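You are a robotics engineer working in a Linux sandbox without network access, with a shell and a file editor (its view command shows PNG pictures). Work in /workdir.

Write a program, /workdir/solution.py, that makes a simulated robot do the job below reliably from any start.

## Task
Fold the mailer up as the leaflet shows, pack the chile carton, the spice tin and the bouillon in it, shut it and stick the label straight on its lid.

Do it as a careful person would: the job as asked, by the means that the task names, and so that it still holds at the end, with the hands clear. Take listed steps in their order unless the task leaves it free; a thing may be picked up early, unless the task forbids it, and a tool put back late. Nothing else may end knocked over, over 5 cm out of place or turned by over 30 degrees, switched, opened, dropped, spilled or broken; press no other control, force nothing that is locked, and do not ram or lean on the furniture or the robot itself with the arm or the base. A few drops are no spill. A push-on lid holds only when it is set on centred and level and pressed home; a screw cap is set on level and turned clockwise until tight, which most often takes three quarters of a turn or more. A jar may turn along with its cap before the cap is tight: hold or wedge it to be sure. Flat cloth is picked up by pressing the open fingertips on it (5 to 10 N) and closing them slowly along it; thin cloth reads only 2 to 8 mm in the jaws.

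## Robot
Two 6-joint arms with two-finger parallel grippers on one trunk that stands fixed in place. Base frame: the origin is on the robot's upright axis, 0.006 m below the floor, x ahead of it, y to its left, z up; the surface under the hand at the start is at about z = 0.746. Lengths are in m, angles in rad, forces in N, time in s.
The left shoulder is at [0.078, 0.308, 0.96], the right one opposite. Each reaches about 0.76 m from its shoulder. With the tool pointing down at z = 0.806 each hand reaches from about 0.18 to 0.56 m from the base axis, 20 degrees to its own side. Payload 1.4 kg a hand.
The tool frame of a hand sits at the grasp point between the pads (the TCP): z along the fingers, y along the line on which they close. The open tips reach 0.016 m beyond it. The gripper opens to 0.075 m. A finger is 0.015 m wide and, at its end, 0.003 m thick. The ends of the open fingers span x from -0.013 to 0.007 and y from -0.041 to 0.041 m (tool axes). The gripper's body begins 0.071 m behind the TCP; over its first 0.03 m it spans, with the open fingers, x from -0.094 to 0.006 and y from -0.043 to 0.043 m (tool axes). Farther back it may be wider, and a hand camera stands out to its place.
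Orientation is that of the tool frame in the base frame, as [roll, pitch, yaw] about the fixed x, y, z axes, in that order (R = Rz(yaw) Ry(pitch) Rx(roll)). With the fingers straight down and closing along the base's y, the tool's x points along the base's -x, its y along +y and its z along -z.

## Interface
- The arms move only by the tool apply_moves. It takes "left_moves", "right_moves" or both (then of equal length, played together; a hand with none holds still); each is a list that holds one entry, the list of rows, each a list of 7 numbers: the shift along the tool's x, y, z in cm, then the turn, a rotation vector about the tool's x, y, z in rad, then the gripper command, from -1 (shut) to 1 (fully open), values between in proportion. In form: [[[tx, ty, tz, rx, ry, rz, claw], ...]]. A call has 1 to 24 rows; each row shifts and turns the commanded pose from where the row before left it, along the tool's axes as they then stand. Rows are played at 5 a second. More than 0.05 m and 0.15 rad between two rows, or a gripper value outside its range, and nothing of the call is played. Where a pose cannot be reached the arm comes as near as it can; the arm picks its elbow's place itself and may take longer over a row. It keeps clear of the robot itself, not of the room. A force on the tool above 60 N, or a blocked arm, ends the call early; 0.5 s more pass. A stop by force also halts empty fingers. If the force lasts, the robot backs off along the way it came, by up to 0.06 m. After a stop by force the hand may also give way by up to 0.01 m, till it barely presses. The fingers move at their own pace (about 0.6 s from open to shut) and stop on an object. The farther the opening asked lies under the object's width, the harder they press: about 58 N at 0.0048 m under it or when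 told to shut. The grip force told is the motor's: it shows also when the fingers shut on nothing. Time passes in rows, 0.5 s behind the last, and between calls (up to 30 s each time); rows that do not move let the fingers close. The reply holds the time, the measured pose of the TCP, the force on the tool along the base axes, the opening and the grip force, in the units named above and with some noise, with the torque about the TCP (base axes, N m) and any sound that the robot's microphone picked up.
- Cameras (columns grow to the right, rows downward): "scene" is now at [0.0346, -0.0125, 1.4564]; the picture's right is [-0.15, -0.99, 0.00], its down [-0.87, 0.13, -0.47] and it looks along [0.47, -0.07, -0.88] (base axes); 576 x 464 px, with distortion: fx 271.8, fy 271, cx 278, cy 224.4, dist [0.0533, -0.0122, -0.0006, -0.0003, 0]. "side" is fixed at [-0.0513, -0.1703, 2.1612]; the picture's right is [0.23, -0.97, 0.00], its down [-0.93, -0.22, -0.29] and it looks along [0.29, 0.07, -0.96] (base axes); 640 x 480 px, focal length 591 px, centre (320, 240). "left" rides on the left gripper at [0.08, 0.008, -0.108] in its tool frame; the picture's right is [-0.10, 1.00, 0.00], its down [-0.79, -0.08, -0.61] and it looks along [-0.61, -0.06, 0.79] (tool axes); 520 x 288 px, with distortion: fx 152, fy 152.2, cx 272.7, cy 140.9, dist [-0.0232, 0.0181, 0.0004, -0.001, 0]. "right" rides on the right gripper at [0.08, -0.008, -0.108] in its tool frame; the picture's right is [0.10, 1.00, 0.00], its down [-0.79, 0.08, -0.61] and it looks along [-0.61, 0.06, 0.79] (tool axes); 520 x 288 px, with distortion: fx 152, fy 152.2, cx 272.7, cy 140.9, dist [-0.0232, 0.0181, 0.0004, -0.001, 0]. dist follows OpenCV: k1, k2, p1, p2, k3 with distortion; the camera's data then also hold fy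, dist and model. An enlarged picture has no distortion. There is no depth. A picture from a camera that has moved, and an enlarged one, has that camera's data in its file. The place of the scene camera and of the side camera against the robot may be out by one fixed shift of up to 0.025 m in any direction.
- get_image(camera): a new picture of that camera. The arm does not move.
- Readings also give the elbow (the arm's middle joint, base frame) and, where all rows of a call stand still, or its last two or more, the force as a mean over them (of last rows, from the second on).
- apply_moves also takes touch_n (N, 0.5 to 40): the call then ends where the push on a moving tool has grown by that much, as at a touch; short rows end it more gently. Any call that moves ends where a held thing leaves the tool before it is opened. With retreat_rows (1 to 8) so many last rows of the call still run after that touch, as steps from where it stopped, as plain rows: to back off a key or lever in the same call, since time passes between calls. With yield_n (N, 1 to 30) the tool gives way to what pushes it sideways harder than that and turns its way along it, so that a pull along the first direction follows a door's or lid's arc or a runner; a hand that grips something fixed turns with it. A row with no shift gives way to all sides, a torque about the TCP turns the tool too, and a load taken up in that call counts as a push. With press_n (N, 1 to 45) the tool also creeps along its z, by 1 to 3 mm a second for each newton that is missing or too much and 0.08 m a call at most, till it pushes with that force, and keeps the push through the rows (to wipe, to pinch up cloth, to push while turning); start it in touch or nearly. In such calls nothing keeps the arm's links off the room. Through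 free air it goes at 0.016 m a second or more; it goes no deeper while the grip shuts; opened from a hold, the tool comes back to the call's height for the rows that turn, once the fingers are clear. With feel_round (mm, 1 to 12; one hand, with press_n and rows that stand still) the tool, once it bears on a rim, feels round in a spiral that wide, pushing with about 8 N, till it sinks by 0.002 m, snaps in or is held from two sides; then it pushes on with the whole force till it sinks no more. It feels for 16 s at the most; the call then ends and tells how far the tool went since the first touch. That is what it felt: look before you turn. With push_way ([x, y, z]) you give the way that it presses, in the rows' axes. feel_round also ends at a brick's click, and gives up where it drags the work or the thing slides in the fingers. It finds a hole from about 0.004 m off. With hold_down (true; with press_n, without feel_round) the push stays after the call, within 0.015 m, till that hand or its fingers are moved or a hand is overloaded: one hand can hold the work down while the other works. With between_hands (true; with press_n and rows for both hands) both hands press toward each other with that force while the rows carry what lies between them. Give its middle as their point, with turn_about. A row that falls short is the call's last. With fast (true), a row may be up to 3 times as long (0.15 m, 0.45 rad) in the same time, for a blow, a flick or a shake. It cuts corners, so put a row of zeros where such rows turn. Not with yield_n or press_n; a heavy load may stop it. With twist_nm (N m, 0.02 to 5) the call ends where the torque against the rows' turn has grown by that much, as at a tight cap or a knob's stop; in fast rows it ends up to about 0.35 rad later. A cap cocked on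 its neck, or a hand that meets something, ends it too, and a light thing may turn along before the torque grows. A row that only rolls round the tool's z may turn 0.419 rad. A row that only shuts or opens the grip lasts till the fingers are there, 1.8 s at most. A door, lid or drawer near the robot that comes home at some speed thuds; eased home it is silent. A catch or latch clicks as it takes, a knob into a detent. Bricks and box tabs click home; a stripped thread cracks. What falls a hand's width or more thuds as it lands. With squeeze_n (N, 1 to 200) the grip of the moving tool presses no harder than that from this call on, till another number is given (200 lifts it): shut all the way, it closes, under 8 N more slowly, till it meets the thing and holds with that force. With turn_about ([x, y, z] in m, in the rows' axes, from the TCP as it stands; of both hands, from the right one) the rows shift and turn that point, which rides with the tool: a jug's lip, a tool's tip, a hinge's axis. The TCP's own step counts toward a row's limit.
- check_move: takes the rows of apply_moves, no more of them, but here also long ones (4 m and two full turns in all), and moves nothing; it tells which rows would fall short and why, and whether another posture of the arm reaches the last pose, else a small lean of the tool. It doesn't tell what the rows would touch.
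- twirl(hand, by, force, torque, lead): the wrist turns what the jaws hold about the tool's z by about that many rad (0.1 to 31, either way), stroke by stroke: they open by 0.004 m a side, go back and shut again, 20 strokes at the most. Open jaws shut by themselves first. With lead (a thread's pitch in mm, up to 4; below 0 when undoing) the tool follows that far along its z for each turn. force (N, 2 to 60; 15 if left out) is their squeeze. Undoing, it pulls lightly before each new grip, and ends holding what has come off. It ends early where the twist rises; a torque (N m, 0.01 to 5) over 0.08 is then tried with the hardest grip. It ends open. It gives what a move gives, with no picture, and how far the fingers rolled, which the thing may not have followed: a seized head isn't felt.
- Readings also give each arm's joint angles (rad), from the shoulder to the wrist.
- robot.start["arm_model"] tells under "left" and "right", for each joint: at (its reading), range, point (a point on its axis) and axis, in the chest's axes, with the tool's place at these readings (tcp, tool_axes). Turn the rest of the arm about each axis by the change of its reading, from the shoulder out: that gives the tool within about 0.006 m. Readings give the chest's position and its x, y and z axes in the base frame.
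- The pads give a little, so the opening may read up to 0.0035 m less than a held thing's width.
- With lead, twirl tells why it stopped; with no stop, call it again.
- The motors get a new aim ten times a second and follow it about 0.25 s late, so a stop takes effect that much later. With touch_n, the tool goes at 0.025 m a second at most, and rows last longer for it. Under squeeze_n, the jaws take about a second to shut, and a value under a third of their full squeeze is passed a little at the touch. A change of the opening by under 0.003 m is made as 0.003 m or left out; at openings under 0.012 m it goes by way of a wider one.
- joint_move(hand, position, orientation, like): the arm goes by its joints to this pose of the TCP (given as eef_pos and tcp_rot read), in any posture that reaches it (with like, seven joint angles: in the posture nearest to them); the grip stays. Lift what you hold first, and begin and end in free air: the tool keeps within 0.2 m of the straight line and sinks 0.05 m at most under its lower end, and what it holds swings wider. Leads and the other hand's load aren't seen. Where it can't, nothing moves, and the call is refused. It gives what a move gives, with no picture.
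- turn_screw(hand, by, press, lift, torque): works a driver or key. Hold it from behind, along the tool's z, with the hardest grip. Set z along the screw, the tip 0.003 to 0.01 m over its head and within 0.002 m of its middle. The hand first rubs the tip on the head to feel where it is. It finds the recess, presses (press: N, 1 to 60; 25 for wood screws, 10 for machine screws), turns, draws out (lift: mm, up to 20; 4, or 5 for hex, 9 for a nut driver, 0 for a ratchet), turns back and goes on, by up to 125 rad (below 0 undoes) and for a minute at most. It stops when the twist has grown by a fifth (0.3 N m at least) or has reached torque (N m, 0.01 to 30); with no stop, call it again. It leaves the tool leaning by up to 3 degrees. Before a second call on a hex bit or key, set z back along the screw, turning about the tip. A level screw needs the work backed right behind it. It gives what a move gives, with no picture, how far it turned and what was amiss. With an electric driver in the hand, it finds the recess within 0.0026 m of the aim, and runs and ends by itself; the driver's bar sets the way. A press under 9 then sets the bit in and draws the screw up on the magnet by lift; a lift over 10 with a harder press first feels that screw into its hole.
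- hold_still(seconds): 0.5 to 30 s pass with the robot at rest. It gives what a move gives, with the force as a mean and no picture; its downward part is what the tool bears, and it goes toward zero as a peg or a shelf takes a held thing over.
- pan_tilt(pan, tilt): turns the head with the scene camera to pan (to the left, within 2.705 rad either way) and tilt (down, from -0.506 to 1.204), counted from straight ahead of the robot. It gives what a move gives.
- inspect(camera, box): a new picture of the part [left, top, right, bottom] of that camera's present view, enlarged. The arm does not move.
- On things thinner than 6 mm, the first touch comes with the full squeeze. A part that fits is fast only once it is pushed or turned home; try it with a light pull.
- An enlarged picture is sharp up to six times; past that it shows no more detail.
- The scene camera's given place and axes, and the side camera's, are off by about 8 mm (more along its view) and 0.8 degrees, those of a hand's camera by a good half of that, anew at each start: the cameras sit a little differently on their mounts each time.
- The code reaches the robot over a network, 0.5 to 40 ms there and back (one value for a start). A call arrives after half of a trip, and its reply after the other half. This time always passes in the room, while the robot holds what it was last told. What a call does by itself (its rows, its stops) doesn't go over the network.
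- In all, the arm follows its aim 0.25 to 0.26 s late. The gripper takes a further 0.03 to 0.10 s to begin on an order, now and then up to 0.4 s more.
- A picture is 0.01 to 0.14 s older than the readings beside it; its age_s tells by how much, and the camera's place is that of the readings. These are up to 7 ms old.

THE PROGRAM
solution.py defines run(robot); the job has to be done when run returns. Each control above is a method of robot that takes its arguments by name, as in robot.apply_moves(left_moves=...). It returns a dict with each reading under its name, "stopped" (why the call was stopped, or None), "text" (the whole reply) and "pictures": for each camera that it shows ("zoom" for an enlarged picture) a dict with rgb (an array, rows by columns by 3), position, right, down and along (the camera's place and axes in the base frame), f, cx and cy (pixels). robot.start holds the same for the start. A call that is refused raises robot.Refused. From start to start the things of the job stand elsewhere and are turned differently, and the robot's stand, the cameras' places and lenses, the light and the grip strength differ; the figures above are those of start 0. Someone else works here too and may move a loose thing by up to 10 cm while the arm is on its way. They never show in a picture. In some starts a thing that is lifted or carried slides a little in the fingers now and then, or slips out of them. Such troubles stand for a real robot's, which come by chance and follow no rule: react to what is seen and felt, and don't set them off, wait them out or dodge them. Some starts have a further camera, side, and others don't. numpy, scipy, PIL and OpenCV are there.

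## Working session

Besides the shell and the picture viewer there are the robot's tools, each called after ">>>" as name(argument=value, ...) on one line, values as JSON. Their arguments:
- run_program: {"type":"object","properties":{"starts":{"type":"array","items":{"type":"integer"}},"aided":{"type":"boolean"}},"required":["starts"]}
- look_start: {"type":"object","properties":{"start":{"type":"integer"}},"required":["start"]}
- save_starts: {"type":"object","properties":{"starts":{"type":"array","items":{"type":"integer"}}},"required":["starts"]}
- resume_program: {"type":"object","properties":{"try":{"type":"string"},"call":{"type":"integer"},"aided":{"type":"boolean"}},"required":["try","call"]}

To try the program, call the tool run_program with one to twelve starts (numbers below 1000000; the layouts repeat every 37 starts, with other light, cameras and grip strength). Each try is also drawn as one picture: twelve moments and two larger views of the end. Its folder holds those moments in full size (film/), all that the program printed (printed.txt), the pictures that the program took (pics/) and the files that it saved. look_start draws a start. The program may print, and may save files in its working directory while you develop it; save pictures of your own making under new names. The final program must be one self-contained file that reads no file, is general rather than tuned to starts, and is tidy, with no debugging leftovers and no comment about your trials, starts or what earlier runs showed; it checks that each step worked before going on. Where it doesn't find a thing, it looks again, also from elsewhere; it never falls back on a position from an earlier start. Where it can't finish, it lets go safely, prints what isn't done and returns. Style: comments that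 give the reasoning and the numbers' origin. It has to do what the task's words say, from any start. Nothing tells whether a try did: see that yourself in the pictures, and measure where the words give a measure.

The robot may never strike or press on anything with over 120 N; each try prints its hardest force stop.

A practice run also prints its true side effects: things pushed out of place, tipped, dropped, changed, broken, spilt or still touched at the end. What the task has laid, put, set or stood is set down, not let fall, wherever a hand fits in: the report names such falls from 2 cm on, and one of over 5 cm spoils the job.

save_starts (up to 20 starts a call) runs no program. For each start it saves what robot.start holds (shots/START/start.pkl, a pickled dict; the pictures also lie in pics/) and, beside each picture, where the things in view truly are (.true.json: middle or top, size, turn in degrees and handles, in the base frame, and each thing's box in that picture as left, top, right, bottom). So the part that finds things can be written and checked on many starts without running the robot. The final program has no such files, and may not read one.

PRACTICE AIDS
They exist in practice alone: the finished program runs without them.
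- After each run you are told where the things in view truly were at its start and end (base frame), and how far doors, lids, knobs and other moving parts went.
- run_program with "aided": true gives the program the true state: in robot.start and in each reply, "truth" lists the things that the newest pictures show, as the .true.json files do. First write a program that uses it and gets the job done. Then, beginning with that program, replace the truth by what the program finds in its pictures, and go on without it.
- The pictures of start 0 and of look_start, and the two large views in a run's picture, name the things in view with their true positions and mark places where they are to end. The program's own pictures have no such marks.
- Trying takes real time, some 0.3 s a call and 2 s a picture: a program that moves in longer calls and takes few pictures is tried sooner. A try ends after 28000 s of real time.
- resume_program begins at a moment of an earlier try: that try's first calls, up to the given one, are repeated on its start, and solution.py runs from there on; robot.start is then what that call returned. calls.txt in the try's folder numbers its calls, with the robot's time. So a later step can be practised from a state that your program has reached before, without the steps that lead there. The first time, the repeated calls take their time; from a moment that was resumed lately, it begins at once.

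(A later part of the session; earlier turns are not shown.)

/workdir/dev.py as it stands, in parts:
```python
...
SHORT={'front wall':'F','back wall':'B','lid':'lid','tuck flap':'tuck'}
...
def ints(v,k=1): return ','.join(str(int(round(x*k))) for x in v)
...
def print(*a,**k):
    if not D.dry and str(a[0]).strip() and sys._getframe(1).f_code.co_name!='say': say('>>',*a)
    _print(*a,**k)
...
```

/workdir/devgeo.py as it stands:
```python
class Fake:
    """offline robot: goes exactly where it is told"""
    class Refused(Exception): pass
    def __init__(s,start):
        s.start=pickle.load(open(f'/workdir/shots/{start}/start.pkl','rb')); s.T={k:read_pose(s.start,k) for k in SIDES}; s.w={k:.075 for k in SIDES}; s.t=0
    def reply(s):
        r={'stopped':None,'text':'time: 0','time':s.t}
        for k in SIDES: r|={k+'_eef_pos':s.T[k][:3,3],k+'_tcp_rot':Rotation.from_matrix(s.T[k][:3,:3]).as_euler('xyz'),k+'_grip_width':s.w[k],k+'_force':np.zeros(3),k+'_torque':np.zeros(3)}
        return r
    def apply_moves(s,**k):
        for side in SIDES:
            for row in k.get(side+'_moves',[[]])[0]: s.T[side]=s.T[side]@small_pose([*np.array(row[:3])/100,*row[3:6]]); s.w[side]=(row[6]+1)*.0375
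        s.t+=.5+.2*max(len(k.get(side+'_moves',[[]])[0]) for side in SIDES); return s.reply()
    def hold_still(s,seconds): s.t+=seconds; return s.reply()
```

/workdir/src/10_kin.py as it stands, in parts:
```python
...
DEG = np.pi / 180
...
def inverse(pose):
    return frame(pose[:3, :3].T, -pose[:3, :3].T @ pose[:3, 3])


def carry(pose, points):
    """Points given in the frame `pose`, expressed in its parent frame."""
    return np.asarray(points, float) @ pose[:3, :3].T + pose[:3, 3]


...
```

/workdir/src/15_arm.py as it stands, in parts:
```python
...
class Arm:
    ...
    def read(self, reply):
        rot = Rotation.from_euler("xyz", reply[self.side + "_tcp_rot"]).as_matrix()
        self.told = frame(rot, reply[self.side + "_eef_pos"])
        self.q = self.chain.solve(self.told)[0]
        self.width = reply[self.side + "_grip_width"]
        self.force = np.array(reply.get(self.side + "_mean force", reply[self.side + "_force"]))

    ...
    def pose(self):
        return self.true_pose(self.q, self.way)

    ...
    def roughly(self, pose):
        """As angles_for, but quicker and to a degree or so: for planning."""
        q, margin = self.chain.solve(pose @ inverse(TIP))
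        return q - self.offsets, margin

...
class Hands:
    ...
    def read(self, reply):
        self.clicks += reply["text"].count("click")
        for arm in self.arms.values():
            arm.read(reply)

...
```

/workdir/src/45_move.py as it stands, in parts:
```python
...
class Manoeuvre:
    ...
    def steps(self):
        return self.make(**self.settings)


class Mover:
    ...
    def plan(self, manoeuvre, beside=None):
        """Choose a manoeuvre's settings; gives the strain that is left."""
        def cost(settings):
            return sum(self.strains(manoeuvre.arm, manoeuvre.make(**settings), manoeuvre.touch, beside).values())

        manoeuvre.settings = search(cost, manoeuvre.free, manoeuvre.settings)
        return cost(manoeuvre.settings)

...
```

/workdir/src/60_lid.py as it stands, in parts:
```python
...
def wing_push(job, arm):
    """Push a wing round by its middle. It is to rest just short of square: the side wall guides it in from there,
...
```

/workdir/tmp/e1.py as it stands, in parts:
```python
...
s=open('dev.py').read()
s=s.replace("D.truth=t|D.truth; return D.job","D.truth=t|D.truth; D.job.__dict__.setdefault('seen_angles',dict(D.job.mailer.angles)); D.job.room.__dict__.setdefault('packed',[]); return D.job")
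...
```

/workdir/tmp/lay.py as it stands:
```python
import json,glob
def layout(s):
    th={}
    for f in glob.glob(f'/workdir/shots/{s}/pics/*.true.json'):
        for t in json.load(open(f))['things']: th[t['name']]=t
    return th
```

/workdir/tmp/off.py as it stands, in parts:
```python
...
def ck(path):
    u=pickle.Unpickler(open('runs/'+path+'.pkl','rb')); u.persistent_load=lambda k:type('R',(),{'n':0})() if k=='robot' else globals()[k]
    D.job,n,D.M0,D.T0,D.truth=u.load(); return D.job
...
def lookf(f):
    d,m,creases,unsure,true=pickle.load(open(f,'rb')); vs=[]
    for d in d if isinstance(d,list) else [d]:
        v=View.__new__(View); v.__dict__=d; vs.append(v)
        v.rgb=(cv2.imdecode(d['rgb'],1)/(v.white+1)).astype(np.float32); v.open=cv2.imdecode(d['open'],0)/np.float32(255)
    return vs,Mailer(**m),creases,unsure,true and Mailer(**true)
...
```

```bash
cd /workdir && cat tmp/t4.py tmp/hdr.py && cat dev.py
```

```text
exec(open('tmp/hdr.py').read())
@hook(Mover,'plan')
def _(old,s,m,beside=None):
    D.dry=False; D.quiet=True; c=old(s,m,beside); D.dry=True
    print('  ',m.arm.side[0],m.make.__qualname__[:16],ints(m.settings.values()),round(c,1),{k:round(v) for k,v in s.strains(m.arm,m.steps(),m.touch,beside).items() if v>1})
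    return c
@hook(Mover,'move_both')
def _(old,s,paths,**k):
    for a,S in paths.items():
        if len(S)==8 and a is s.left: print('   lifting',{k:round(v) for k,v in s.strains(a,S,{"left lid wing": 90, "lid": 90}).items() if v>1},*[ints(a.roughly(x.pose)[0][3:],100) for x in S[3:4]])
    old(s,paths,**k)
def making_room(j): j.work_place=j.mailer.pose
for pos,yaw in (((.40,.156),-90),((.41,.089),-94),((.43,.003),-88),((.41,-.044),-88),((.41,-.12),-88),((.41,0),-76)):
    print(pos,yaw); j=fake(pos,yaw); front_wall(j); start_back_wall(j)
import glob,os
os.chdir('/workdir'); os.environ['OMP_NUM_THREADS']=os.environ['OPENBLAS_NUM_THREADS']='1'
exec(compile(''.join(open(f).read() for f in sorted(glob.glob('src/[0-9]*.py'))+['dev.py','devgeo.py','tmp/lay.py']),'<src>','exec'))
D.dry=True
LF={n:(T[0] if isinstance(T,tuple) else T) for n,T in (lambda L:L.items() if isinstance(L,dict) else enumerate(L))(pickle.load(open('tmp/leaflets.pkl','rb')))}
def _look(s,expected={}): s.mailer.angles|=expected
Job.look=_look; Job.find=lambda s,n:None; Job.recheck=lambda *a:where()!="bring_label"; Job.has_moved=lambda *a,**k:False
Eyes.view=lambda *a,**k:None
def fit_pack(v,n,b,free=0): return 1,b.pose
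BOX={'front wall':87,'back wall':87}
for s in SIDES: BOX|={s+' front ear':90,s+' back ear':90,s+' outer wall':90,s+' wall top':90,s+' inner wall':90}
def fake(pos=(.42,0),yaw=-90,angles=None,n=None):
    j=D.job=Job(Rec(Fake(31))); j.room.slack=0; z=.74
    if n is not None:
        L=layout(n); z=L['mailer']['centre'][2]
        if pos is None: pos,yaw=L['mailer']['centre'][:2],L['mailer']['yaw']
        P=lambda k:frame(turn(EZ,L[k]['yaw']*DEG),L[k]['centre'])
        j.room.things={k:Block(P(k),PACKS[k]) for k in PACKS}|{'label feeder':Feeder(P('label')@inverse(LABEL_ON_FEEDER),FEEDER_SIZE),'leaflet':Block(LF[n]@LEAFLET_FACE@frame(pos=(0,.15,-.04)),(.43,.31,.1))}
    j.mailer.pose=on_table(*pos,yaw*DEG,z); j.mailer.angles|=angles or {}; j.room.table=z-.0015
    j.hands.move({a:Step(j.rest_pose(a),opening=0) for a in (j.left,j.right)},by_joints=True); return j
def bare_table(j,arm):
    T=inverse(j.room.things['leaflet'].pose@inverse(LEAFLET_FACE@frame(pos=(0,.15,-.04)))); y=j.room.things['leaflet'].pose[1,3]
    return lambda P:bool(np.all((P[:,1]<y+.95)&(P[:,1]>y-.2)&(P[:,0]>.2)))

@hook(Hands,'read')
def _(old,s,r):
    old(s,r)
    for a in s.arms.values(): a.q=a.aim
# ---------------------------------------------------------------- dev helpers
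import pickle, os, time, sys, io, traceback
from PIL import Image
cv2.setNumThreads(1)
np.set_printoptions(precision=4, suppress=True, linewidth=170)
class D:
    job=None; T0=None; M0=None; k=0; out=None; truth={}; seen={}; dry=False; use_truth=False; quiet=False; keep=True; t0=time.process_time()
def say(*a,loud=False):
    t=' '.join(' '.join(str(x) for x in a).split())
    if D.dry or loud: print(t)
    if not D.dry:
        D.out=D.out or open('log.txt','w'); D.out.write(t+'\n'); D.out.flush()
def extra(r): return [l for l in r['text'].split('\n') if l and not l.startswith(('time:','left_','right_','chest ','head pan','stops so far')) and 'joints allow' not in l]
class Rec:
    def __init__(s, robot, n=0):
        s.r = robot; s.start = robot.start; s.Refused = robot.Refused; s.n = n; s.last = robot.start; s.note(s.start)
    def note(s,r):
        if 'time' in r: s.time=r['time']
        for t in r.get('truth',()): D.truth[t['name']]=t|{'n':s.n}
    def __getattr__(s, name):
        def f(**k):
            try: r = getattr(s.r, name)(**k)
            except s.Refused as e: say('!! refused',s.n,name,e); raise
            if name=='check_move': return r
            s.n += 1; s.last = r; s.note(r); e=extra(r)
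            if e and name not in ('get_image','inspect','pan_tilt'): say('!!',s.n,where(),*e)
            return r
        return f
def where():
    f=sys._getframe(1)
    while f and ('job' not in f.f_locals or f.f_code.co_name[0]=='<'): f=f.f_back
    return f.f_code.co_name if f else ''
SHORT={'front wall':'F','back wall':'B','lid':'lid','tuck flap':'tuck'}
for _s in SIDES:
    for _a,_b in (('front ear','fe'),('back ear','be'),('outer wall','o'),('wall top','t'),('inner wall','i'),('lid wing','w')): SHORT[_s+' '+_a]=_s[0].upper()+_b
def read_pose(r,s): return frame(Rotation.from_euler('xyz',r[s+'_tcp_rot']).as_matrix(), r[s+'_eef_pos'])
def ints(v,k=1): return ','.join(str(int(round(x*k))) for x in v)
def changed(k,v):
    if isinstance(v,str) and D.seen.get(k)==v or not isinstance(v,str) and abs(D.seen.get(k,0)-v)<(1 if abs(v)<4 else 2.5): return False
    D.seen[k]=v; return True
def tru():
    t=D.truth; out=[]
    for n in ('mailer',*PACKS,'label','label feeder'):
        if n in t:
            m=t[n]; M=f"{n.split()[-1][:3].upper()}{ints(m['centre'],1000)}/{m['yaw']:.0f}/{m['tilt']}"
            if changed(n,M): out.append(M)
    return ' '.join(out+[f"{b}{t['mailer '+a]['now']:.{int(abs(t['mailer '+a]['now'])<4)}f}" for a,b in SHORT.items() if 'mailer '+a in t and changed(b,t['mailer '+a]['now'])])
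def TM():
    t=D.truth; c=np.array(t['mailer']['centre']); a=[t['mailer']['yaw']*DEG]
    for n,o in (('right outer wall',0),('left outer wall',np.pi),('back wall',-np.pi/2),('front wall',np.pi/2)):
        if t.get('mailer '+n,{}).get('n')==t['mailer']['n']: d=t['mailer '+n]['pivot']-c; a.append(a[0]+wrap(np.arctan2(d[1],d[0])+o-a[0]))
    return frame(turn(EZ,np.mean(a)),c)
def true_pose(n):
    t=D.truth[n]; return D.M0@inverse(D.T0)@(TM() if n=='mailer' else frame(turn(EZ,t['yaw']*DEG),t['centre']))
def show(tag,arms):
    j=D.job; M=j.mailer.pose; f=lambda T:carry(inverse(M),T[:3,3])*1000; r=j.hands.robot
    say(r.n,tag,*[f"{a.side[0]}{ints(f(a.goal))} e{ints(f(a.pose)-f(a.goal))} f{ints(a.force@M[:3,:3])}"+(f" w{a.width*1000:.1f}/{r.last[a.side+'_grip_force']:.0f}" if a.width>.001 and r.last.get(a.side+'_grip_force',0)>1.5 else '') for a in arms],'|',tru())
def save_pic(rgb,name=None):
    im=np.ascontiguousarray(rgb); n=D.job.hands.robot.n; cv2.putText(im,str(n),(5,25),0,.8,(255,255,0),2); D.k+=1; Image.fromarray(im).save(name or f's{D.k:02d}.png')
def snap(arm=None,at=(0,20,30),w=260):
    j=D.job; v=j.eyes.view(arm,None if arm and w==260 else carry(j.mailer.pose,np.array(at)*MM)+w*MM*BALL); save_pic(np.uint8(np.clip(v.rgb*220,0,255)))
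def hook(owner,name):
    def deco(f):
        old=getattr(owner,name) if owner else globals()[name]; g=lambda *a,**k:f(old,*a,**k)
        setattr(owner,name,g) if owner else globals().__setitem__(name,g)
    return deco
@hook(Hands,'move')
def _(old,s,paths,**k):
    st=old(s,paths,**k)
    if not D.dry and (st or not k.get('by_joints')): show(where(),paths)
    elif not D.dry and (t:=tru()): say(s.robot.n,where(),'travel |',t)
    return st
@hook(Mover,'plan')
def _(old,s,m,beside=None):
    t=time.process_time(); c=old(s,m,beside)
    if m.free and c>8 and (D.dry or not D.quiet): say('plan',m.arm.side[0],m.make.__qualname__.replace('.<locals>.make',''),' '.join(f'{k}={v:.2g}' if abs(v)<1 else f'{k}={v:.0f}' for k,v in m.settings.items()),'|',*[f'{SHORT.get(k,k)}:{v:.0f}' for k,v in s.strains(m.arm,m.steps(),m.touch,beside).items() if v>1],f'({time.process_time()-t:.0f}s)')
    return c
@hook(Mover,'easiest')
def _(old,s,ms):
    D.quiet=True; c,m=old(s,ms); D.quiet=False
    if not D.dry and c>5: say('easiest',m.arm.side[0],m.make.__qualname__.split('.')[0],ints(m.settings.values()),*[f'{SHORT.get(k,k)}:{v:.0f}' for k,v in s.strains(m.arm,m.steps(),m.touch).items() if v>1])
    return c,m
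@hook(None,'choose_work_place')
def _(old,*a): T=old(*a); t=ints(place_of(T)*(100,100,1/DEG)); changed('place',t) and say('place',t); return T
_print=print
def print(*a,**k):
    if not D.dry and str(a[0]).strip() and sys._getframe(1).f_code.co_name!='say': say('>>',*a)
    _print(*a,**k)
@hook(Mover,'clear_way')
def _(old,s,arm,pose,o):
    w=old(s,arm,pose,o); S=s.way_strains(arm,[arm.aim,*w,arm.roughly(pose)[0]],o)
    if S.max()>max(S[0],S[-1])+5 or S.max()>30: say('travel strain',where(),arm.side[0],ints([S[0],S.max(),S[-1]]))
    return w
D.lags={}
@hook(Mover,'travel')
def _(old,s,arm,*a,**k):
    old(s,arm,*a,**k)
    if k.get('rest',0)>=2 and not D.dry: D.lags.setdefault(arm.side,[]).append((arm.chain.solve(arm.command)[0]-arm.q,arm.way,arm.q,arm.weight_torques(arm.q))); pickle.dump(D.lags,open('lags.pkl','wb'))
@hook(Job,'recheck')
def _(old,s,name,camera=None,*a,**k):
    ok=old(s,name,camera,*a,**k); e=''
    if ok and name in D.truth and D.M0 is not None: T=s.room.things[name].pose; G=inverse(true_pose(name))@T; e=f'err {ints(G[:3,3],1000)}/{wrap(place_of(G)[2]/DEG,180):.0f}'
    if not D.dry: say(s.hands.robot.n,'recheck',name,camera and camera.side,ok,f'{D.match:.2f}',e)
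    return ok
@hook(None,'likeness')
def _(old,*a): D.match=old(*a); return D.match
@hook(None,'seek_leaflet')
def _(old,*a): r=old(*a); say('leaflet',f'{r[0]:.2f}',ints(r[1].pose[:3,3],1000)); return r
@hook(None,'fit_errors')
def _(old,shots,*a):
    M=old(shots,*a); say('calibrated on',len(shots),'shots')
    if 'mailer' in D.truth: D.M0,D.T0=M,TM(); say('gauge',ints(place_of(inverse(D.T0)@M)*(1000,1000,1/DEG)),round((M-D.T0)[2,3]*1000))
    return M
@hook(None,'fit_mailer')
def _(old,views,mailer,creases,unsure):
    t=time.process_time(); match,seen=old(views,mailer,creases,unsure); n=D.job.hands.robot.n; e=[]; true=None
    if D.M0 is not None and D.job.room.slack==0 and D.truth['mailer']['n']>n-len(views):
        true=Mailer(true_pose('mailer'),{k:D.truth['mailer '+k]['now'] for k in SHORT if 'mailer '+k in D.truth}); g=place_of(inverse(true.pose)@seen.pose)*(1000,1000,1/DEG)
        if np.abs(g*(1,1,3)).max()>1.5: e.append(f'{g[0]:.1f},{g[1]:.1f}/{g[2]:.1f}')
        tot=lambda m,k:m.angles[k]+m.angles[k.replace('inner wall','wall top')]*('inner' in k)
        e+=[f'{SHORT[k]}{tot(true,k):.0f}{tot(seen,k)-tot(true,k):+.0f}' for k in creases if abs(tot(seen,k)-tot(true,k))>(2 if 'wall' in k else 4)]
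    if e or match<.93: say(n,'look',f'{match:.2f}',*e)
    if true is None: say(n,'seen',f'{match:.2f}',ints(place_of(seen.pose)*(1000,1000,1/DEG)),*[f'{SHORT[k]}{seen.angles[k]:.0f}' for k in creases if changed('s'+k,seen.angles[k])])
    if D.keep:
        d=[dict(view.__dict__,rgb=cv2.imencode('.png',np.uint8(np.round(view.rgb*(view.white+1))))[1],open=cv2.imencode('.png',np.uint8(view.open*255))[1]) for view in views]
        pickle.dump((d,mailer.__dict__,creases,unsure,true and true.__dict__),open(f'look{n:03d}.pkl','wb'))
    if D.use_truth and true:
        for k in SIDES: true.angles[k+' wall top']=true.angles[k+' inner wall']=(true.angles[k+' wall top']+true.angles[k+' inner wall'])/2
        return 1,true
    return match,seen
class _P(pickle.Pickler):
    def persistent_id(s,o):
        if isinstance(o,Rec): return 'robot'
        if isinstance(o,type) and globals().get(o.__name__) is o and o is not Rotation: return o.__name__
def checkpoint(name):
    j=D.job; r=j.hands.robot
    for v in j.eyes.whole.values(): v.rgb=v.open=None
    if not D.dry: _P(open(name+'.pkl','wb')).dump((j,r.n,D.M0,D.T0,D.truth))
    say(f'== {name} call {r.n} t{r.time:.0f} cpu{time.process_time()-D.t0:.0f}')
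def begin(robot,path=None):
    r=Rec(robot)
    if not path: D.job=Job(r); return D.job
    u=pickle.Unpickler(open('/workdir/runs/'+path+'.pkl','rb')); u.persistent_load=lambda k:r if k=='robot' else globals()[k]
    D.job,r.n,D.M0,D.T0,t=u.load(); D.truth=t|D.truth; D.job.__dict__.setdefault('seen_angles',dict(D.job.mailer.angles)); D.job.__dict__.setdefault('hiding',[grid_mm((-85,85),(-50,55),(0,22))]*('packing' in path or 'lid_flaps' in path)); return D.job
def phases(job,*fs):
    try:
        for f in fs: f(job); checkpoint(f.__name__)
    except Exception: say('FAIL',repr(sys.exc_info()[1]),*[f'{f.name}:{f.lineno}' for f in traceback.extract_tb(sys.exc_info()[2]) if f.name[0] not in '_<'][-5:])
    try: snap()
    except Exception: pass
    print(' '*3000)
def sync(j):
    j.mailer.pose=true_pose('mailer'); j.mailer.angles|={k:D.truth['mailer '+k]['now'] for k in SHORT if 'mailer '+k in D.truth}; j.seen_angles=dict(j.mailer.angles)
def jump(robot,path,n):
    j=begin(robot,path); j.hands.robot.n=n; j.hands.robot.note(robot.start); j.hands.read(robot.start)
    for a in (j.left,j.right): a.claw=claw_for(a.width); j.hands.restate(a)
    for c in (None,j.left,j.right): j.eyes.view(c)
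    sync(j)
    for k in PACKS: j.room.things[k]=Block(true_pose(k),PACKS[k])
    if j.work_place is None: j.work_place=j.mailer.pose
    return j
def A(k): return D.truth['mailer '+k]['now']
```

```bash
cd /workdir && sed -n 1,60p src/60_lid.py; awk '/^== packing/{f=1} f' runs/067_start4/log.txt | sed 's/ \(CAR\|TIN\|BOU\)[-0-9,\/]*//g' | grep -v "travel |\s*$" | cut -c1-150 | head -40
```

```text
# ------------------------------------------------------------------- the lid

def wing_push(job, arm):
    """Push a wing round by its middle. It is to rest just short of square: the side wall guides it in from there,
    but farther in it would come down on the packs."""
    mailer, name = job.mailer, arm.side + " lid wing"

    def make(**leans):
        def behind(angle, load=0.0, off=0):
            folds = {name: angle, "lid": mailer.angles["lid"] + 5 * load * np.cos(angle * DEG)}
            wing = mailer.folded(folds)[name]
            at = carry(wing, np.array([arm.sign * 129, 207, -6]) * MM) / MM
            return Step(mailer.hand(at, swayed(arm, leans, angle / 160), (0, 0, off)), mailer.way(1.3 * load * wing[:3, 2]), 0,
                        folds=folds | {name: max(angle, now)})

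        now = mailer.angles[name]
        farthest = 150 + 8 * min(fold.tries, 2) * (now > 60)
        *pushes, last = (behind(angle, angle / 150) for angle in np.linspace(now + 15, farthest, 7))
        return [behind(now - 25, off=45), behind(now - 25), *pushes, *last.held(8), behind(125, 0.4), behind(75), behind(70, off=45)]

    fold = Fold(arm, make, {name: 12}, {name: 87}, 80, **swaying(out=(55, 20, 85), back=(0, -25, 45), spin=(0, -90, 130)))
    return fold


def flap_turn(job, arm):
    """Take the tuck flap between the fingers and turn it: a push would fold the lid instead. Resting at about
    63 degrees, it will press on the front wall from within and so hold the lid shut."""
    mailer = job.mailer

    def make(x, lean, give):
        def at(angle, off=0, load=0, **more):
            folds = {"tuck flap": angle, "lid": mailer.angles["lid"] - give * load}
            rot = turn(EZ, -arm.sign * lean * DEG) @ pointing(-EY, arm.sign * EX)
            pose = mailer.pose @ mailer.folded(folds)["tuck flap"] @ frame(rot, np.array([arm.sign * x, 291, 0]) * MM)
            return Step(pose @ frame(pos=-off * MM * EZ), mailer.way((2.2 + give / 13) * load * EY), folds=folds, **more)

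        now = mailer.angles["tuck flap"]
        *turning, last = (at(angle, load=1, opening=0) for angle in np.linspace(now + 30, 115 + 6 * fold.tries, 4))
        return [at(now, 55, opening=0.06), at(now), *turning, *last.held(5), at(64), at(64, opening=0.04, rows=4), at(64, 55)]

    def play(job, arm, steps):
        job.move(arm, steps[:1])
        job.grip(arm, 30)
        job.move(arm, steps[1:])
        arm.holding = False

    fold = Fold(arm, make, {"tuck flap": 70}, {"tuck flap": 63}, 52, play, x=(55, 0, 62), lean=(70, 30, 90), give=(10, 0, 20))
    return fold


def lid_flaps(job):
    turning = job.easiest(flap_turn(job, arm) for arm in (job.right, job.left))[1]
    fold_in_turn(job, by_front_wall, turning, wing_push(job, turning.arm))
    fold_in_turn(job, by_front_wall, wing_push(job, job.other(turning.arm)))


def flap_guide(job, arm):
    """Bring the lid down with a fingertip that sticks to the tuck flap, bending that on the way. The flap's end comes
    level with the front wall at 64 degrees of the lid, and has to be bent by 103 by then to pass behind it."""
    mailer = job.mailer
== packing call 566 t1046 cpu121
567 recheck label feeder None None 0.00
569 by_front_wall r0,-67,36 e5,-2,-2 f0,1,0 |
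570 by_front_wall r0,-67,36 e0,2,-2 f0,0,0 w2.5/36 | MAI423,-61,737/-94/0
571 by_front_wall r0,-65,34 e2,0,-1 f2,-2,15 w2.5/36 |
575 play l-60,67,224 e-2,-1,2 f-1,0,1 |
576 play l-60,67,224 e-2,1,2 f-1,0,1 w2.4/31 |
579 play l-115,32,210 e0,0,4 f1,2,-1 | lid-2.3 tuck63
587 attempt l-147,26,166 e1,0,0 f1,-1,-1 | lid-7 Lw81
589 insist r0,-68,119 e-2,7,8 f0,0,-2 | lid-1.3
593 look 0.98 0.6,1.6/-0.5
594 recheck label feeder None None 0.54
598 drag l0,-66,38 e-8,-7,-2 f0,0,1 |
599 drag l0,-66,38 e-4,-3,-2 f-1,-1,0 w2.5/39 | MAI422,-61,737/-94/0
600 drag l-49,-85,85 e-1,-2,1 f0,0,-2 | MAI404,-20,737/-91/0
601 insist l0,-67,115 e4,4,6 f1,0,-1 |
607 by_front_wall l-25,-66,36 e-8,-5,-1 f0,0,1 |
608 by_front_wall l-25,-66,36 e-5,-1,0 f0,0,0 w2.5/36 | MAI405,-20,737/-91/0
609 by_front_wall l-30,-67,36 e-3,-3,-3 f5,2,11 w2.5/36 | MAI405,-19,737/-91/0
616 attempt r146,26,166 e4,2,2 f-1,0,-2 | MAI403,-12,737/-90/0 lid6 Rw21
618 insist l-29,-67,121 e1,7,3 f0,0,-1 | lid1.6 tuck65
623 recheck label feeder None None 0.99
625 by_front_wall l-25,-67,36 e-8,-4,-1 f0,0,1 |
626 by_front_wall l-25,-67,36 e-3,0,-1 f0,1,1 w2.5/37 | MAI405,-12,737/-90/0
627 by_front_wall l-28,-67,35 e-4,-3,-3 f5,1,11 w2.5/37 | MAI404,-11,737/-90/0
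633 attempt r146,21,164 e4,2,2 f-1,0,-1 | MAI400,-1,737/-89/0 lid6
635 insist l-27,-67,120 e0,6,3 f0,0,-1 | lid1.7
640 recheck label feeder None None 0.99
642 by_front_wall l-25,-66,36 e-7,-6,-1 f0,0,1 |
643 by_front_wall l-25,-66,36 e-4,-2,-1 f-1,-1,1 w2.5/36 |
644 by_front_wall l-29,-68,35 e-6,-5,-3 f4,2,9 w2.5/36 | MAI398,2,737/-89/0
646 look 0.98 0.2,0.9/-0.5
650 attempt r146,19,164 e3,2,1 f-1,0,-2 | MAI392,11,737/-88/0 lid7
652 insist l-25,-66,120 e1,4,6 f-1,1,-1 | lid1.7
656 look 0.96 -0.0,1.7/0.0
657 recheck label feeder None None 0.99
660 by_front_wall l-25,-67,36 e-6,-5,-2 f-1,1,1 |
661 by_front_wall l-25,-67,36 e-2,-1,-1 f0,0,1 w2.5/37 | MAI394,11,737/-88/0
662 by_front_wall l-27,-67,35 e-4,-3,-3 f4,1,10 w2.5/36 | MAI393,12,737/-88/0
668 attempt r147,19,163 e3,2,1 f-1,0,-1 | MAI388,20,737/-87/0 lid7
```

```bash
cd /workdir && awk '/^== packing/{f=1} f' runs/067_start7/log.txt | sed 's/ \(CAR\|TIN\|BOU\)[-0-9,\/]*//g' | grep -v "travel |\s*$" | cut -c1-150 | head -24; cat src/15_arm.py
```

```text
== packing call 636 t1120 cpu147
637 recheck label feeder None None 0.00
641 drag l-15,-67,38 e-4,-8,-2 f0,0,1 |
642 drag l-15,-67,38 e0,-2,-2 f0,0,2 w2.3/34 | MAI405,-22,733/-96/0
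643 drag l-24,-68,85 e-1,0,1 f0,0,-2 | MAI406,-10,733/-91/0
644 insist l-15,-66,115 e2,3,3 f0,0,-1 |
plan l flap_turn x=32 lean=83 give=20 | reach:6 Lw:2 (2s)
650 by_front_wall r15,-66,36 e4,-2,-3 f0,1,1 |
651 by_front_wall r15,-66,36 e1,2,-2 f0,0,1 w2.3/33 | MAI408,-10,733/-91/0
652 by_front_wall r16,-65,34 e1,-1,-2 f0,-2,18 w2.3/33 |
654 look 0.98 -0.2,1.8/0.1
656 play l-33,67,224 e0,-1,2 f-1,0,2 |
657 play l-33,67,224 e0,-1,1 f-1,0,1 w2.3/28 |
660 play l-88,33,210 e-3,0,3 f1,2,-2 | lid-1.7 tuck65
664 look 0.97 -0.1,1.9/0.0
669 attempt l-147,27,166 e-3,0,-1 f0,0,-2 | lid-7 Lw82
671 insist r16,-68,119 e-3,8,5 f0,0,-1 | lid-1.4
675 look 0.98 -0.4,1.9/0.1
676 recheck label feeder None None 0.84
678 by_front_wall l0,-66,36 e-4,-6,-2 f0,0,2 |
679 by_front_wall l0,-66,36 e0,-2,-2 f-1,0,1 w2.5/34 | MAI409,-10,733/-91/0
680 by_front_wall l0,-68,34 e-2,-1,-3 f0,0,18 w2.5/33 |
687 attempt r151,29,160 e4,4,0 f0,0,-1 | lid9 Rw12
688 attempt travel | B91
# Every hand pose below is that of the middle of the fingers' end, in the tool's axes.
TIP = frame(pos=(1 * MM, 0, 16 * MM))

# A moving joint trails its command by about this much (rad), which is its friction over its stiffness.
FRICTION_LAG = np.array([4, 21, 12, 11, 13, 11]) * MM
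STIFFNESS = np.array([80, 80, 80, 10, 10, 10])       # N m a rad, from the force readings when pressing on the table

# Expected size of each error of an arm: a shift and a turn of each of its six links (a joint's zero is the
# turn about its axis), joint zeros, play, sag per N m of gravity, and the shift and turn of the camera's mount.
ERROR_SIZES = np.concatenate([np.tile([0.0015] * 3 + [0.008] * 3, 6), [0.015, 0.015, 0.02, 0.04, 0.04, 0.04],
                              [0.003] * 6, [1e-6, 0.0015, 0.0015, 0.008, 0.008, 1e-6], [0.004] * 3 + [0.008] * 3])
MOUNT_ERROR = slice(54, 60)
NO_LOAD = np.zeros((0, 3))


class Arm:
    """What is known of one arm: its errors, its last reading and the command it holds."""

    def __init__(self, side, start):
        self.side = side
        self.sign = 1 if side == "right" else -1        # its side along the mailer's x
        self.chain = Chain(start["arm_model"][side], np.array(start["chest position"]))
        self.set_errors(np.zeros(len(ERROR_SIZES)))
        self.lag = FRICTION_LAG.copy()
        self.way = np.zeros(6)      # which way each joint was last driven, -1 to 1
        self.trim = np.zeros(6)     # what the readings asked to be added to the command
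        self.push = np.zeros(3)     # the force (N) that the fingertips are to exert
        self.claw = 1.0
        self.holding = False
        self.load = NO_LOAD         # points on what it carries, in the hand's frame
        self.mount = None           # its camera's told pose in the hand's frame
        self.read(start)
        self.adopt()

    def read(self, reply):
        rot = Rotation.from_euler("xyz", reply[self.side + "_tcp_rot"]).as_matrix()
        self.told = frame(rot, reply[self.side + "_eef_pos"])
        self.q = self.chain.solve(self.told)[0]
        self.width = reply[self.side + "_grip_width"]
        self.force = np.array(reply.get(self.side + "_mean force", reply[self.side + "_force"]))

    def adopt(self):
        """Take the measured pose as the commanded one, as the robot does after a stop."""
        self.command, self.aim, self.goal = self.told, self.q, self.pose
        self.way, self.trim, self.push = np.zeros(6), np.zeros(6), np.zeros(3)

    def set_errors(self, errors):
        self.errors = errors
        self.offsets = errors[36:42] + np.sum(errors[:36].reshape(6, 6)[:, 3:] * self.chain.axes, axis=1)
        self.bends = [frame(pos=point) @ small_pose(v) @ frame(pos=-point)
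                      for point, v in zip(self.chain.points, errors[:36].reshape(6, 6))]

    def weight_torques(self, q):
        """Gravity's torque at each joint, from rough link masses (kg); the calibration scales it."""
        tool, points, axes = self.chain.links(q)
        places = np.array([points[0], (points[1] + points[2]) / 2, (points[2] + points[3]) / 2, points[4],
                           carry(tool, self.chain.wrist), carry(tool, [-0.04, 0, -0.08])])
        masses = np.triu(np.tile([0, 1.4, 1.0, 0.45, 0.35, 0.7], (6, 1)))
        levers = masses @ places - masses.sum(1)[:, None] * points
        return 9.81 * (axes[:, 1] * levers[:, 0] - axes[:, 0] * levers[:, 1])

    def true_pose(self, q, way=0, torques=None):
        """Where the fingertips truly are at these joint readings."""
        zeros, play, sag = self.errors[36:54].reshape(3, 6)
        angles = q + zeros + play * way + sag * (self.weight_torques(q) if torques is None else torques)
        pose = np.eye(4)
        for bend, point, axis, angle in zip(self.bends, self.chain.points, self.chain.axes, angles - self.chain.zero):
            rot = turn(axis, angle)
            pose = pose @ bend @ frame(rot, point - rot @ point)
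        return pose @ self.chain.tool @ TIP

    @property
    def pose(self):
        return self.true_pose(self.q, self.way)

    def angles_for(self, pose, way=0):
        """The joint readings at which the fingertips are truly at this pose, and their margin to the limits."""
        nominal = pose @ inverse(TIP)
        for _ in range(3):
            q = self.chain.solve(nominal)[0]
            nominal = pose @ inverse(self.true_pose(q, way)) @ self.chain.pose(q)
        return self.chain.solve(nominal)

    def roughly(self, pose):
        """As angles_for, but quicker and to a degree or so: for planning."""
        q, margin = self.chain.solve(pose @ inverse(TIP))
        return q - self.offsets, margin

    def lead_for(self, q, push):
        """How far each joint's command has to lead for the fingertips to exert a force."""
        tool, points, axes = self.chain.links(q)
        return np.cross(axes, (tool @ TIP)[:3, 3] - points) @ push / STIFFNESS

    def row_to(self, q):
        """The row that brings the joints to q: each is led by its friction lag the way it is going."""
        self.way = np.clip(self.way + (q - self.aim) / 0.002, -1, 1)
        self.aim = q
        lead = self.lag * self.way + self.trim + self.lead_for(q, self.push)
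        pose = self.chain.pose(np.clip(q + lead, *(self.chain.limits + (0.02, -0.02)).T))
        step, self.command = inverse(self.command) @ pose, pose
        spin = Rotation.from_matrix(step[:3, :3]).as_rotvec()
        return [*map(float, 100 * step[:3, 3]), *map(float, spin), float(self.claw)]


def halves(row):
    """Two rows that together make this one."""
    shift, spin = np.array(row[:3]) / 2, np.array(row[3:6]) / 2
    later = Rotation.from_rotvec(-spin).apply(shift)
    return [[*map(float, part), *map(float, spin), row[6]] for part in (shift, later)]


def pointing(along, edge):
    """Tool axes with the fingers pointing along one direction and their straight edge (camera side) toward another."""
    z = unit(along)
    x = unit(edge - z * (z @ edge))
    return np.column_stack([x, np.cross(z, x), z])


def leaning(arm, out, back=0, spin=0):
    """Tool axes (in the mailer's) of a hand that leans to its own side and back toward the robot, in degrees.
    Its camera is on the robot's side; a spin of 90 brings that to the hand's own side."""
    return (turn(EY, arm.sign * out * DEG) @ turn(EX, back * DEG) @ turn(EZ, arm.sign * spin * DEG)
            @ pointing(-EZ, -EY))


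def claw_for(opening):
    return float(np.clip(opening / 0.0375 - 1, -1, 1))


class Step:
    """A pose for the fingertips, the force (N) and the opening (m) they are to have there, and the fewest rows to it."""

    def __init__(self, pose, push=None, opening=None, rows=1, folds=None):
        self.pose, self.push, self.opening, self.rows, self.folds = pose, push, opening, rows, folds

    def held(self, seconds):
        return [self, Step(self.pose, self.push, rows=round(5 * seconds), folds=self.folds)]


class Hands:
    """Moves both arms along paths of true fingertip poses."""

    def __init__(self, robot):
        self.robot = robot
        self.arms = {side: Arm(side, robot.start) for side in SIDES}
        self.left, self.right = self.arms["left"], self.arms["right"]
        self.clicks = 0

    def read(self, reply):
        self.clicks += reply["text"].count("click")
        for arm in self.arms.values():
            arm.read(reply)

    def play(self, rows, **options):
        try:
            reply = self.robot.apply_moves(**{arm.side + "_moves": [r] for arm, r in rows.items()}, **options)
        except self.robot.Refused as refusal:
            reply = self.robot.hold_still(seconds=0.5) | {"stopped": str(refusal)}
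        self.read(reply)
        short = [arm for arm in rows if arm.side + " hand out of reach" in reply["text"]]
        for arm in self.arms.values() if reply["stopped"] else short:
            self.restate(arm)
        return reply["stopped"] or ("out of reach" if short else None)

    def restate(self, arm):
        """After a stop or a row that fell short the robot's commanded pose is unknown: give it outright."""
        angles = Rotation.from_matrix(arm.told[:3, :3]).as_euler("xyz")
        arm.adopt()
        try:
            self.read(self.robot.joint_move(hand=arm.side, position=arm.told[:3, 3].tolist(), orientation=angles.tolist()))
        except self.robot.Refused:
            pass

    def move(self, paths, pace=0.025, by_joints=False, rest=2, **options):
        """Take each arm through its steps (equally many for each), at up to `pace` m a row; tell why it stopped."""
        paths = {arm: [s if isinstance(s, Step) else Step(s) for s in (path if isinstance(path, list) else [path])]
                 for arm, path in paths.items()}
        rows = {arm: [] for arm in paths}
        for steps in zip(*paths.values()):
            legs = [(arm, step, arm.angles_for(step.pose, arm.way)[0]) for arm, step in zip(paths, steps)]
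            count = 1
            for arm, step, angles in legs:
                # A row may turn 0.15 rad; 0.1 leaves room for the friction leads changing sides.
                gap = inverse(arm.goal) @ step.pose
                spin = max(np.linalg.norm(rotvec(gap[:3, :3])), *np.abs(angles - arm.aim))
                count = max(count, step.rows, np.linalg.norm(gap[:3, 3]) / pace, spin / 0.1)
            count = int(np.ceil(count))
            for arm, step, angles in legs:
                aim, push, claw = arm.aim, arm.push, arm.claw
                if np.allclose(step.pose, arm.goal):
                    angles = aim
                for t in np.arange(1, count + 1) / count:
                    if step.push is not None:
                        arm.push = push + t * (step.push - push)
                    if step.opening is not None:
                        arm.claw = claw + t * (claw_for(step.opening) - claw)
                    if by_joints or angles is aim:
                        rows[arm].append(arm.row_to(aim + t * (angles - aim)))
                    else:
                        rows[arm].append(arm.row_to(arm.angles_for(blend(arm.goal, step.pose, t), arm.way)[0]))
                arm.goal = step.pose
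        for arm in rows:
            rows[arm] += [[0.0] * 6 + [float(arm.claw)]] * rest
        holds = {arm: Step(arm.goal, arm.push, rows=3) for arm in self.arms.values() if arm not in rows and arm.push.any()}
        stopped = self.play_all(rows, **options)
        if stopped and holds:       # a stop also lets off the hand that stood still
            self.move(holds)
        return stopped

    def play_all(self, rows, **options):
        """Play any number of rows, halving those that are too long for one."""
        steps, todo = [], list(zip(*rows.values()))
        while todo:
            step = todo.pop(0)
            if all(np.linalg.norm(row[:3]) < 4.9 and np.linalg.norm(row[3:6]) < 0.148 for row in step):
                steps.append(step)
            else:
                todo[:0] = zip(*map(halves, step))
        for first in range(0, len(steps), 24):
            stopped = self.play(dict(zip(rows, map(list, zip(*steps[first:first + 24])))), **options)
            if stopped:
                return stopped
        return None

    def settle(self, *arms, within=0.8 * MM, tries=3):
        """In free air: correct the command by the readings until the fingertips are where they should be."""
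        for _ in range(tries):
            off = [arm for arm in arms if np.linalg.norm(arm.pose[:3, 3] - arm.goal[:3, 3]) > within]
            if not off:
                return
            for arm in off:
                error = arm.aim - arm.q
                moves = np.abs(error) > 0.0012
                onward = moves & (error * arm.way > 0)
                arm.trim = np.clip(np.where(onward, arm.trim + error, np.where(moves, 0, arm.trim)), -0.03, 0.03)
                arm.way = np.where(moves & ~onward, np.sign(error), arm.way)
            self.play_all({arm: [arm.row_to(arm.aim), arm.row_to(arm.aim)] for arm in off})
```

```bash
cd /workdir && cat tmp/off.py; ls runs/067_start7/ | tr '\n' ' ' | cut -c1-900; awk '/^== packing/{f=1} f' runs/067_start7/log.txt | sed 's/ \(CAR\|TIN\|BOU\)[-0-9,\/]*//g' | grep  "attempt r" | cut -c1-150 | head; grep "Rw\|Lw" runs/062_start31/log.txt | cut -c1-150 | tail -5
```

```text
import glob,os,json
os.chdir('/workdir'); os.environ['OMP_NUM_THREADS']=os.environ['OPENBLAS_NUM_THREADS']='1'
exec(compile(''.join(open(f).read() for f in sorted(glob.glob('src/[0-9]*.py'))+['dev.py']),'<src>','exec'))
D.dry=True; D.keep=False
def ck(path):
    u=pickle.Unpickler(open('runs/'+path+'.pkl','rb')); u.persistent_load=lambda k:type('R',(),{'n':0})() if k=='robot' else globals()[k]
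    D.job,n,D.M0,D.T0,D.truth=u.load(); return D.job
def pic(f):
    d=json.load(open(f[:-4]+'.json')); d['rgb']=np.array(Image.open(f).convert('RGB')); return d
def lookf(f):
    d,m,creases,unsure,true=pickle.load(open(f,'rb')); vs=[]
    for d in d if isinstance(d,list) else [d]:
        v=View.__new__(View); v.__dict__=d; vs.append(v)
        v.rgb=(cv2.imdecode(d['rgb'],1)/(v.white+1)).astype(np.float32); v.open=cv2.imdecode(d['open'],0)/np.float32(255)
    return vs,Mailer(**m),creases,unsure,true and Mailer(**true)
def over(v,*masks):
    im=np.uint8(np.clip(v.rgb*210*(0.6+0.4*v.open[...,None]),0,255)).copy()
    for m,c in zip(masks,((255,0,0),(255,255,0),(0,0,255))): cv2.drawContours(im,cv2.findContours(np.uint8(m>.5),cv2.RETR_LIST,cv2.CHAIN_APPROX_NONE)[0],-1,c,1)
    return im
back_wall.pkl calls.txt ears.pkl film film.png front_wall.pkl getting_ready.pkl lags.pkl log.txt look017.pkl look096.pkl look102.pkl look153.pkl look157.pkl look170.pkl look174.pkl look186.pkl look194.pkl look206.pkl look214.pkl look231.pkl look252.pkl look270.pkl look282.pkl look289.pkl look305.pkl look312.pkl look323.pkl look332.pkl look339.pkl look347.pkl look352.pkl look365.pkl look374.pkl look380.pkl look390.pkl look399.pkl look405.pkl look415.pkl look424.pkl look437.pkl look444.pkl look452.pkl look458.pkl look464.pkl look482.pkl look491.pkl look504.pkl look514.pkl look532.pkl look542.pkl look553.pkl look569.pkl look582.pkl look596.pkl look609.pkl look623.pkl look635.pkl look640.pkl look648.pkl look654.pkl look664.pkl look675.pkl look682.pkl look693.pkl look700.pkl look710.pkl look718.pkl look728.pkl look736.pkl look746.pkl packing.pkl pics printed.txt s01.png sides.pkl solution.py 
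687 attempt r151,29,160 e4,4,0 f0,0,-1 | lid9 Rw12
704 attempt r148,23,163 e3,2,-2 f0,0,-1 | MAI409,-8,733/-90/0 lid10 Rw18
722 attempt r148,20,162 e3,2,-1 f0,0,-1 | MAI408,-4,733/-88/0 lid11
740 attempt r148,19,161 e3,5,0 f0,0,-2 | MAI407,0,733/-87/0 lid10
446 by_front_wall travel | MAI407,21,738/-91/0 CAR409,76,748/180/0 TIN410,17,748/-3/0 BOU403,-40,747/1/0 LAB389,-405,811/-94/0 FEE422,-408,774/-94/0 F
464 attempt r147,26,165 e2,2,-1 f0,0,-1 | TIN411,17,748/-2/0 lid-1.4 Rw83
478 attempt l-148,28,165 e0,-1,1 f0,0,-2 | MAI408,20,738/-90/0 lid-7 Lw83
489 tuck_in r20,-49,143 e3,3,5 f-2,1,2 | lid47 tuck68 Lw88 Rw88
508 look 0.96 lid58+11 tuck55-31 Lw88-4 Rw88-6
```

```bash
cd /workdir && cat > tmp/t5.py <<'E'
exec(open('tmp/off.py').read())
for r,f in (('067_start7','682'),('067_start4','646')):
    j=ck(r+'/packing'); vs,m,c,u,true=lookf(f'runs/{r}/look{f}.pkl'); j.mailer.pose=true.pose; j.mailer.angles|={k:true.angles[k] for k in ('lid','tuck flap','left lid wing','right lid wing')}
    print({SHORT[k]:round(v) for k,v in true.angles.items()})
    for a in (j.right,j.left):
        if a is j.left: j.mailer.angles['left lid wing']=0
        F=wing_push(j,a); c=j.plan(F); print(a.side,round(c,1),ints(F.settings.values()))
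        print(*[ints(carry(inverse(j.mailer.pose),s.pose[:3,3]),1000) for s in F.steps()])
        print(*[ints(a.roughly(s.pose)[0][3:],1/DEG) for s in F.steps()])
E
python3 tmp/t5.py; sed -n 683,688p runs/067_start7/calls.txt | cut -c1-150
```

```text
683 1247.3 s apply_moves
684 1252.7 s apply_moves
685 1258.0 s apply_moves
686 1263.3 s apply_moves
687 1264.1 s apply_moves
688 1267.6 s apply_movesTraceback (most recent call last):
  File "/workdir/tmp/t5.py", line 4, in <module>
    print({SHORT[k]:round(v) for k,v in true.angles.items()})
           ~~~~~^^^
KeyError: 'floor'
```

```bash
cd /workdir && sed -i 's/{SHORT\[k\]:round/{SHORT.get(k):round/' tmp/t5.py && python3 tmp/t5.py
```

```text
{None: 0, 'F': 90, 'B': 89, 'lid': -1, 'tuck': 64, 'Lfe': 90, 'Lbe': 90, 'Lo': 90, 'Lt': 82, 'Li': 98, 'Lw': 82, 'Rfe': 90, 'Rbe': 90, 'Ro': 90, 'Rt': 80, 'Ri': 99, 'Rw': 1}
right 0.0 55,0,0,55,24,-38
160,89,166 123,89,140 129,63,141 125,49,141 115,38,141 102,32,141 88,32,142 74,39,143 63,51,142 63,51,142 76,36,142 107,34,141 147,27,167
69,34,-9 57,34,-1 46,34,5 34,35,15 22,36,27 11,38,39 1,41,51 -8,44,61 -15,48,71 -15,48,71 -7,44,60 15,37,34 30,35,23
left 0 58,0,0,55,28,-33
-161,89,164 -123,89,140 -129,64,141 -125,49,141 -116,38,141 -103,32,141 -88,32,142 -74,39,143 -63,51,142 -63,51,142 -76,36,142 -107,34,141 -147,26,165
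72,32,1 58,32,9 47,32,15 33,33,26 19,35,38 7,38,50 -4,42,61 -13,46,71 -19,51,79 -19,51,79 -12,46,70 11,37,46 26,34,34
{None: 0, 'F': 90, 'B': 91, 'lid': 2, 'tuck': 65, 'Lfe': 90, 'Lbe': 90, 'Lo': 90, 'Lt': 80, 'Li': 100, 'Lw': 81, 'Rfe': 90, 'Rbe': 90, 'Ro': 90, 'Rt': 80, 'Ri': 99, 'Rw': 22}
right 0 55,0,0,78,28,-11
165,72,167 129,72,141 125,46,140 118,36,139 108,29,139 96,27,139 84,30,140 72,36,141 63,46,142 63,46,142 76,32,140 107,30,139 150,22,158
71,36,-5 58,36,3 33,32,15 18,30,24 1,30,35 -15,30,47 -31,32,58 -45,35,68 -57,38,77 -57,38,77 -41,34,65 1,30,35 22,27,20
left 0 55,0,0,78,28,-11
-160,85,167 -123,85,141 -129,60,140 -125,45,140 -116,34,139 -103,28,139 -88,28,140 -74,35,141 -63,46,142 -63,46,142 -76,32,140 -107,30,139 -150,22,158
62,36,-2 49,36,6 39,34,9 23,32,17 5,30,29 -14,31,42 -34,32,56 -51,36,68 -64,40,77 -64,40,77 -50,35,66 -8,30,37 13,27,22
```

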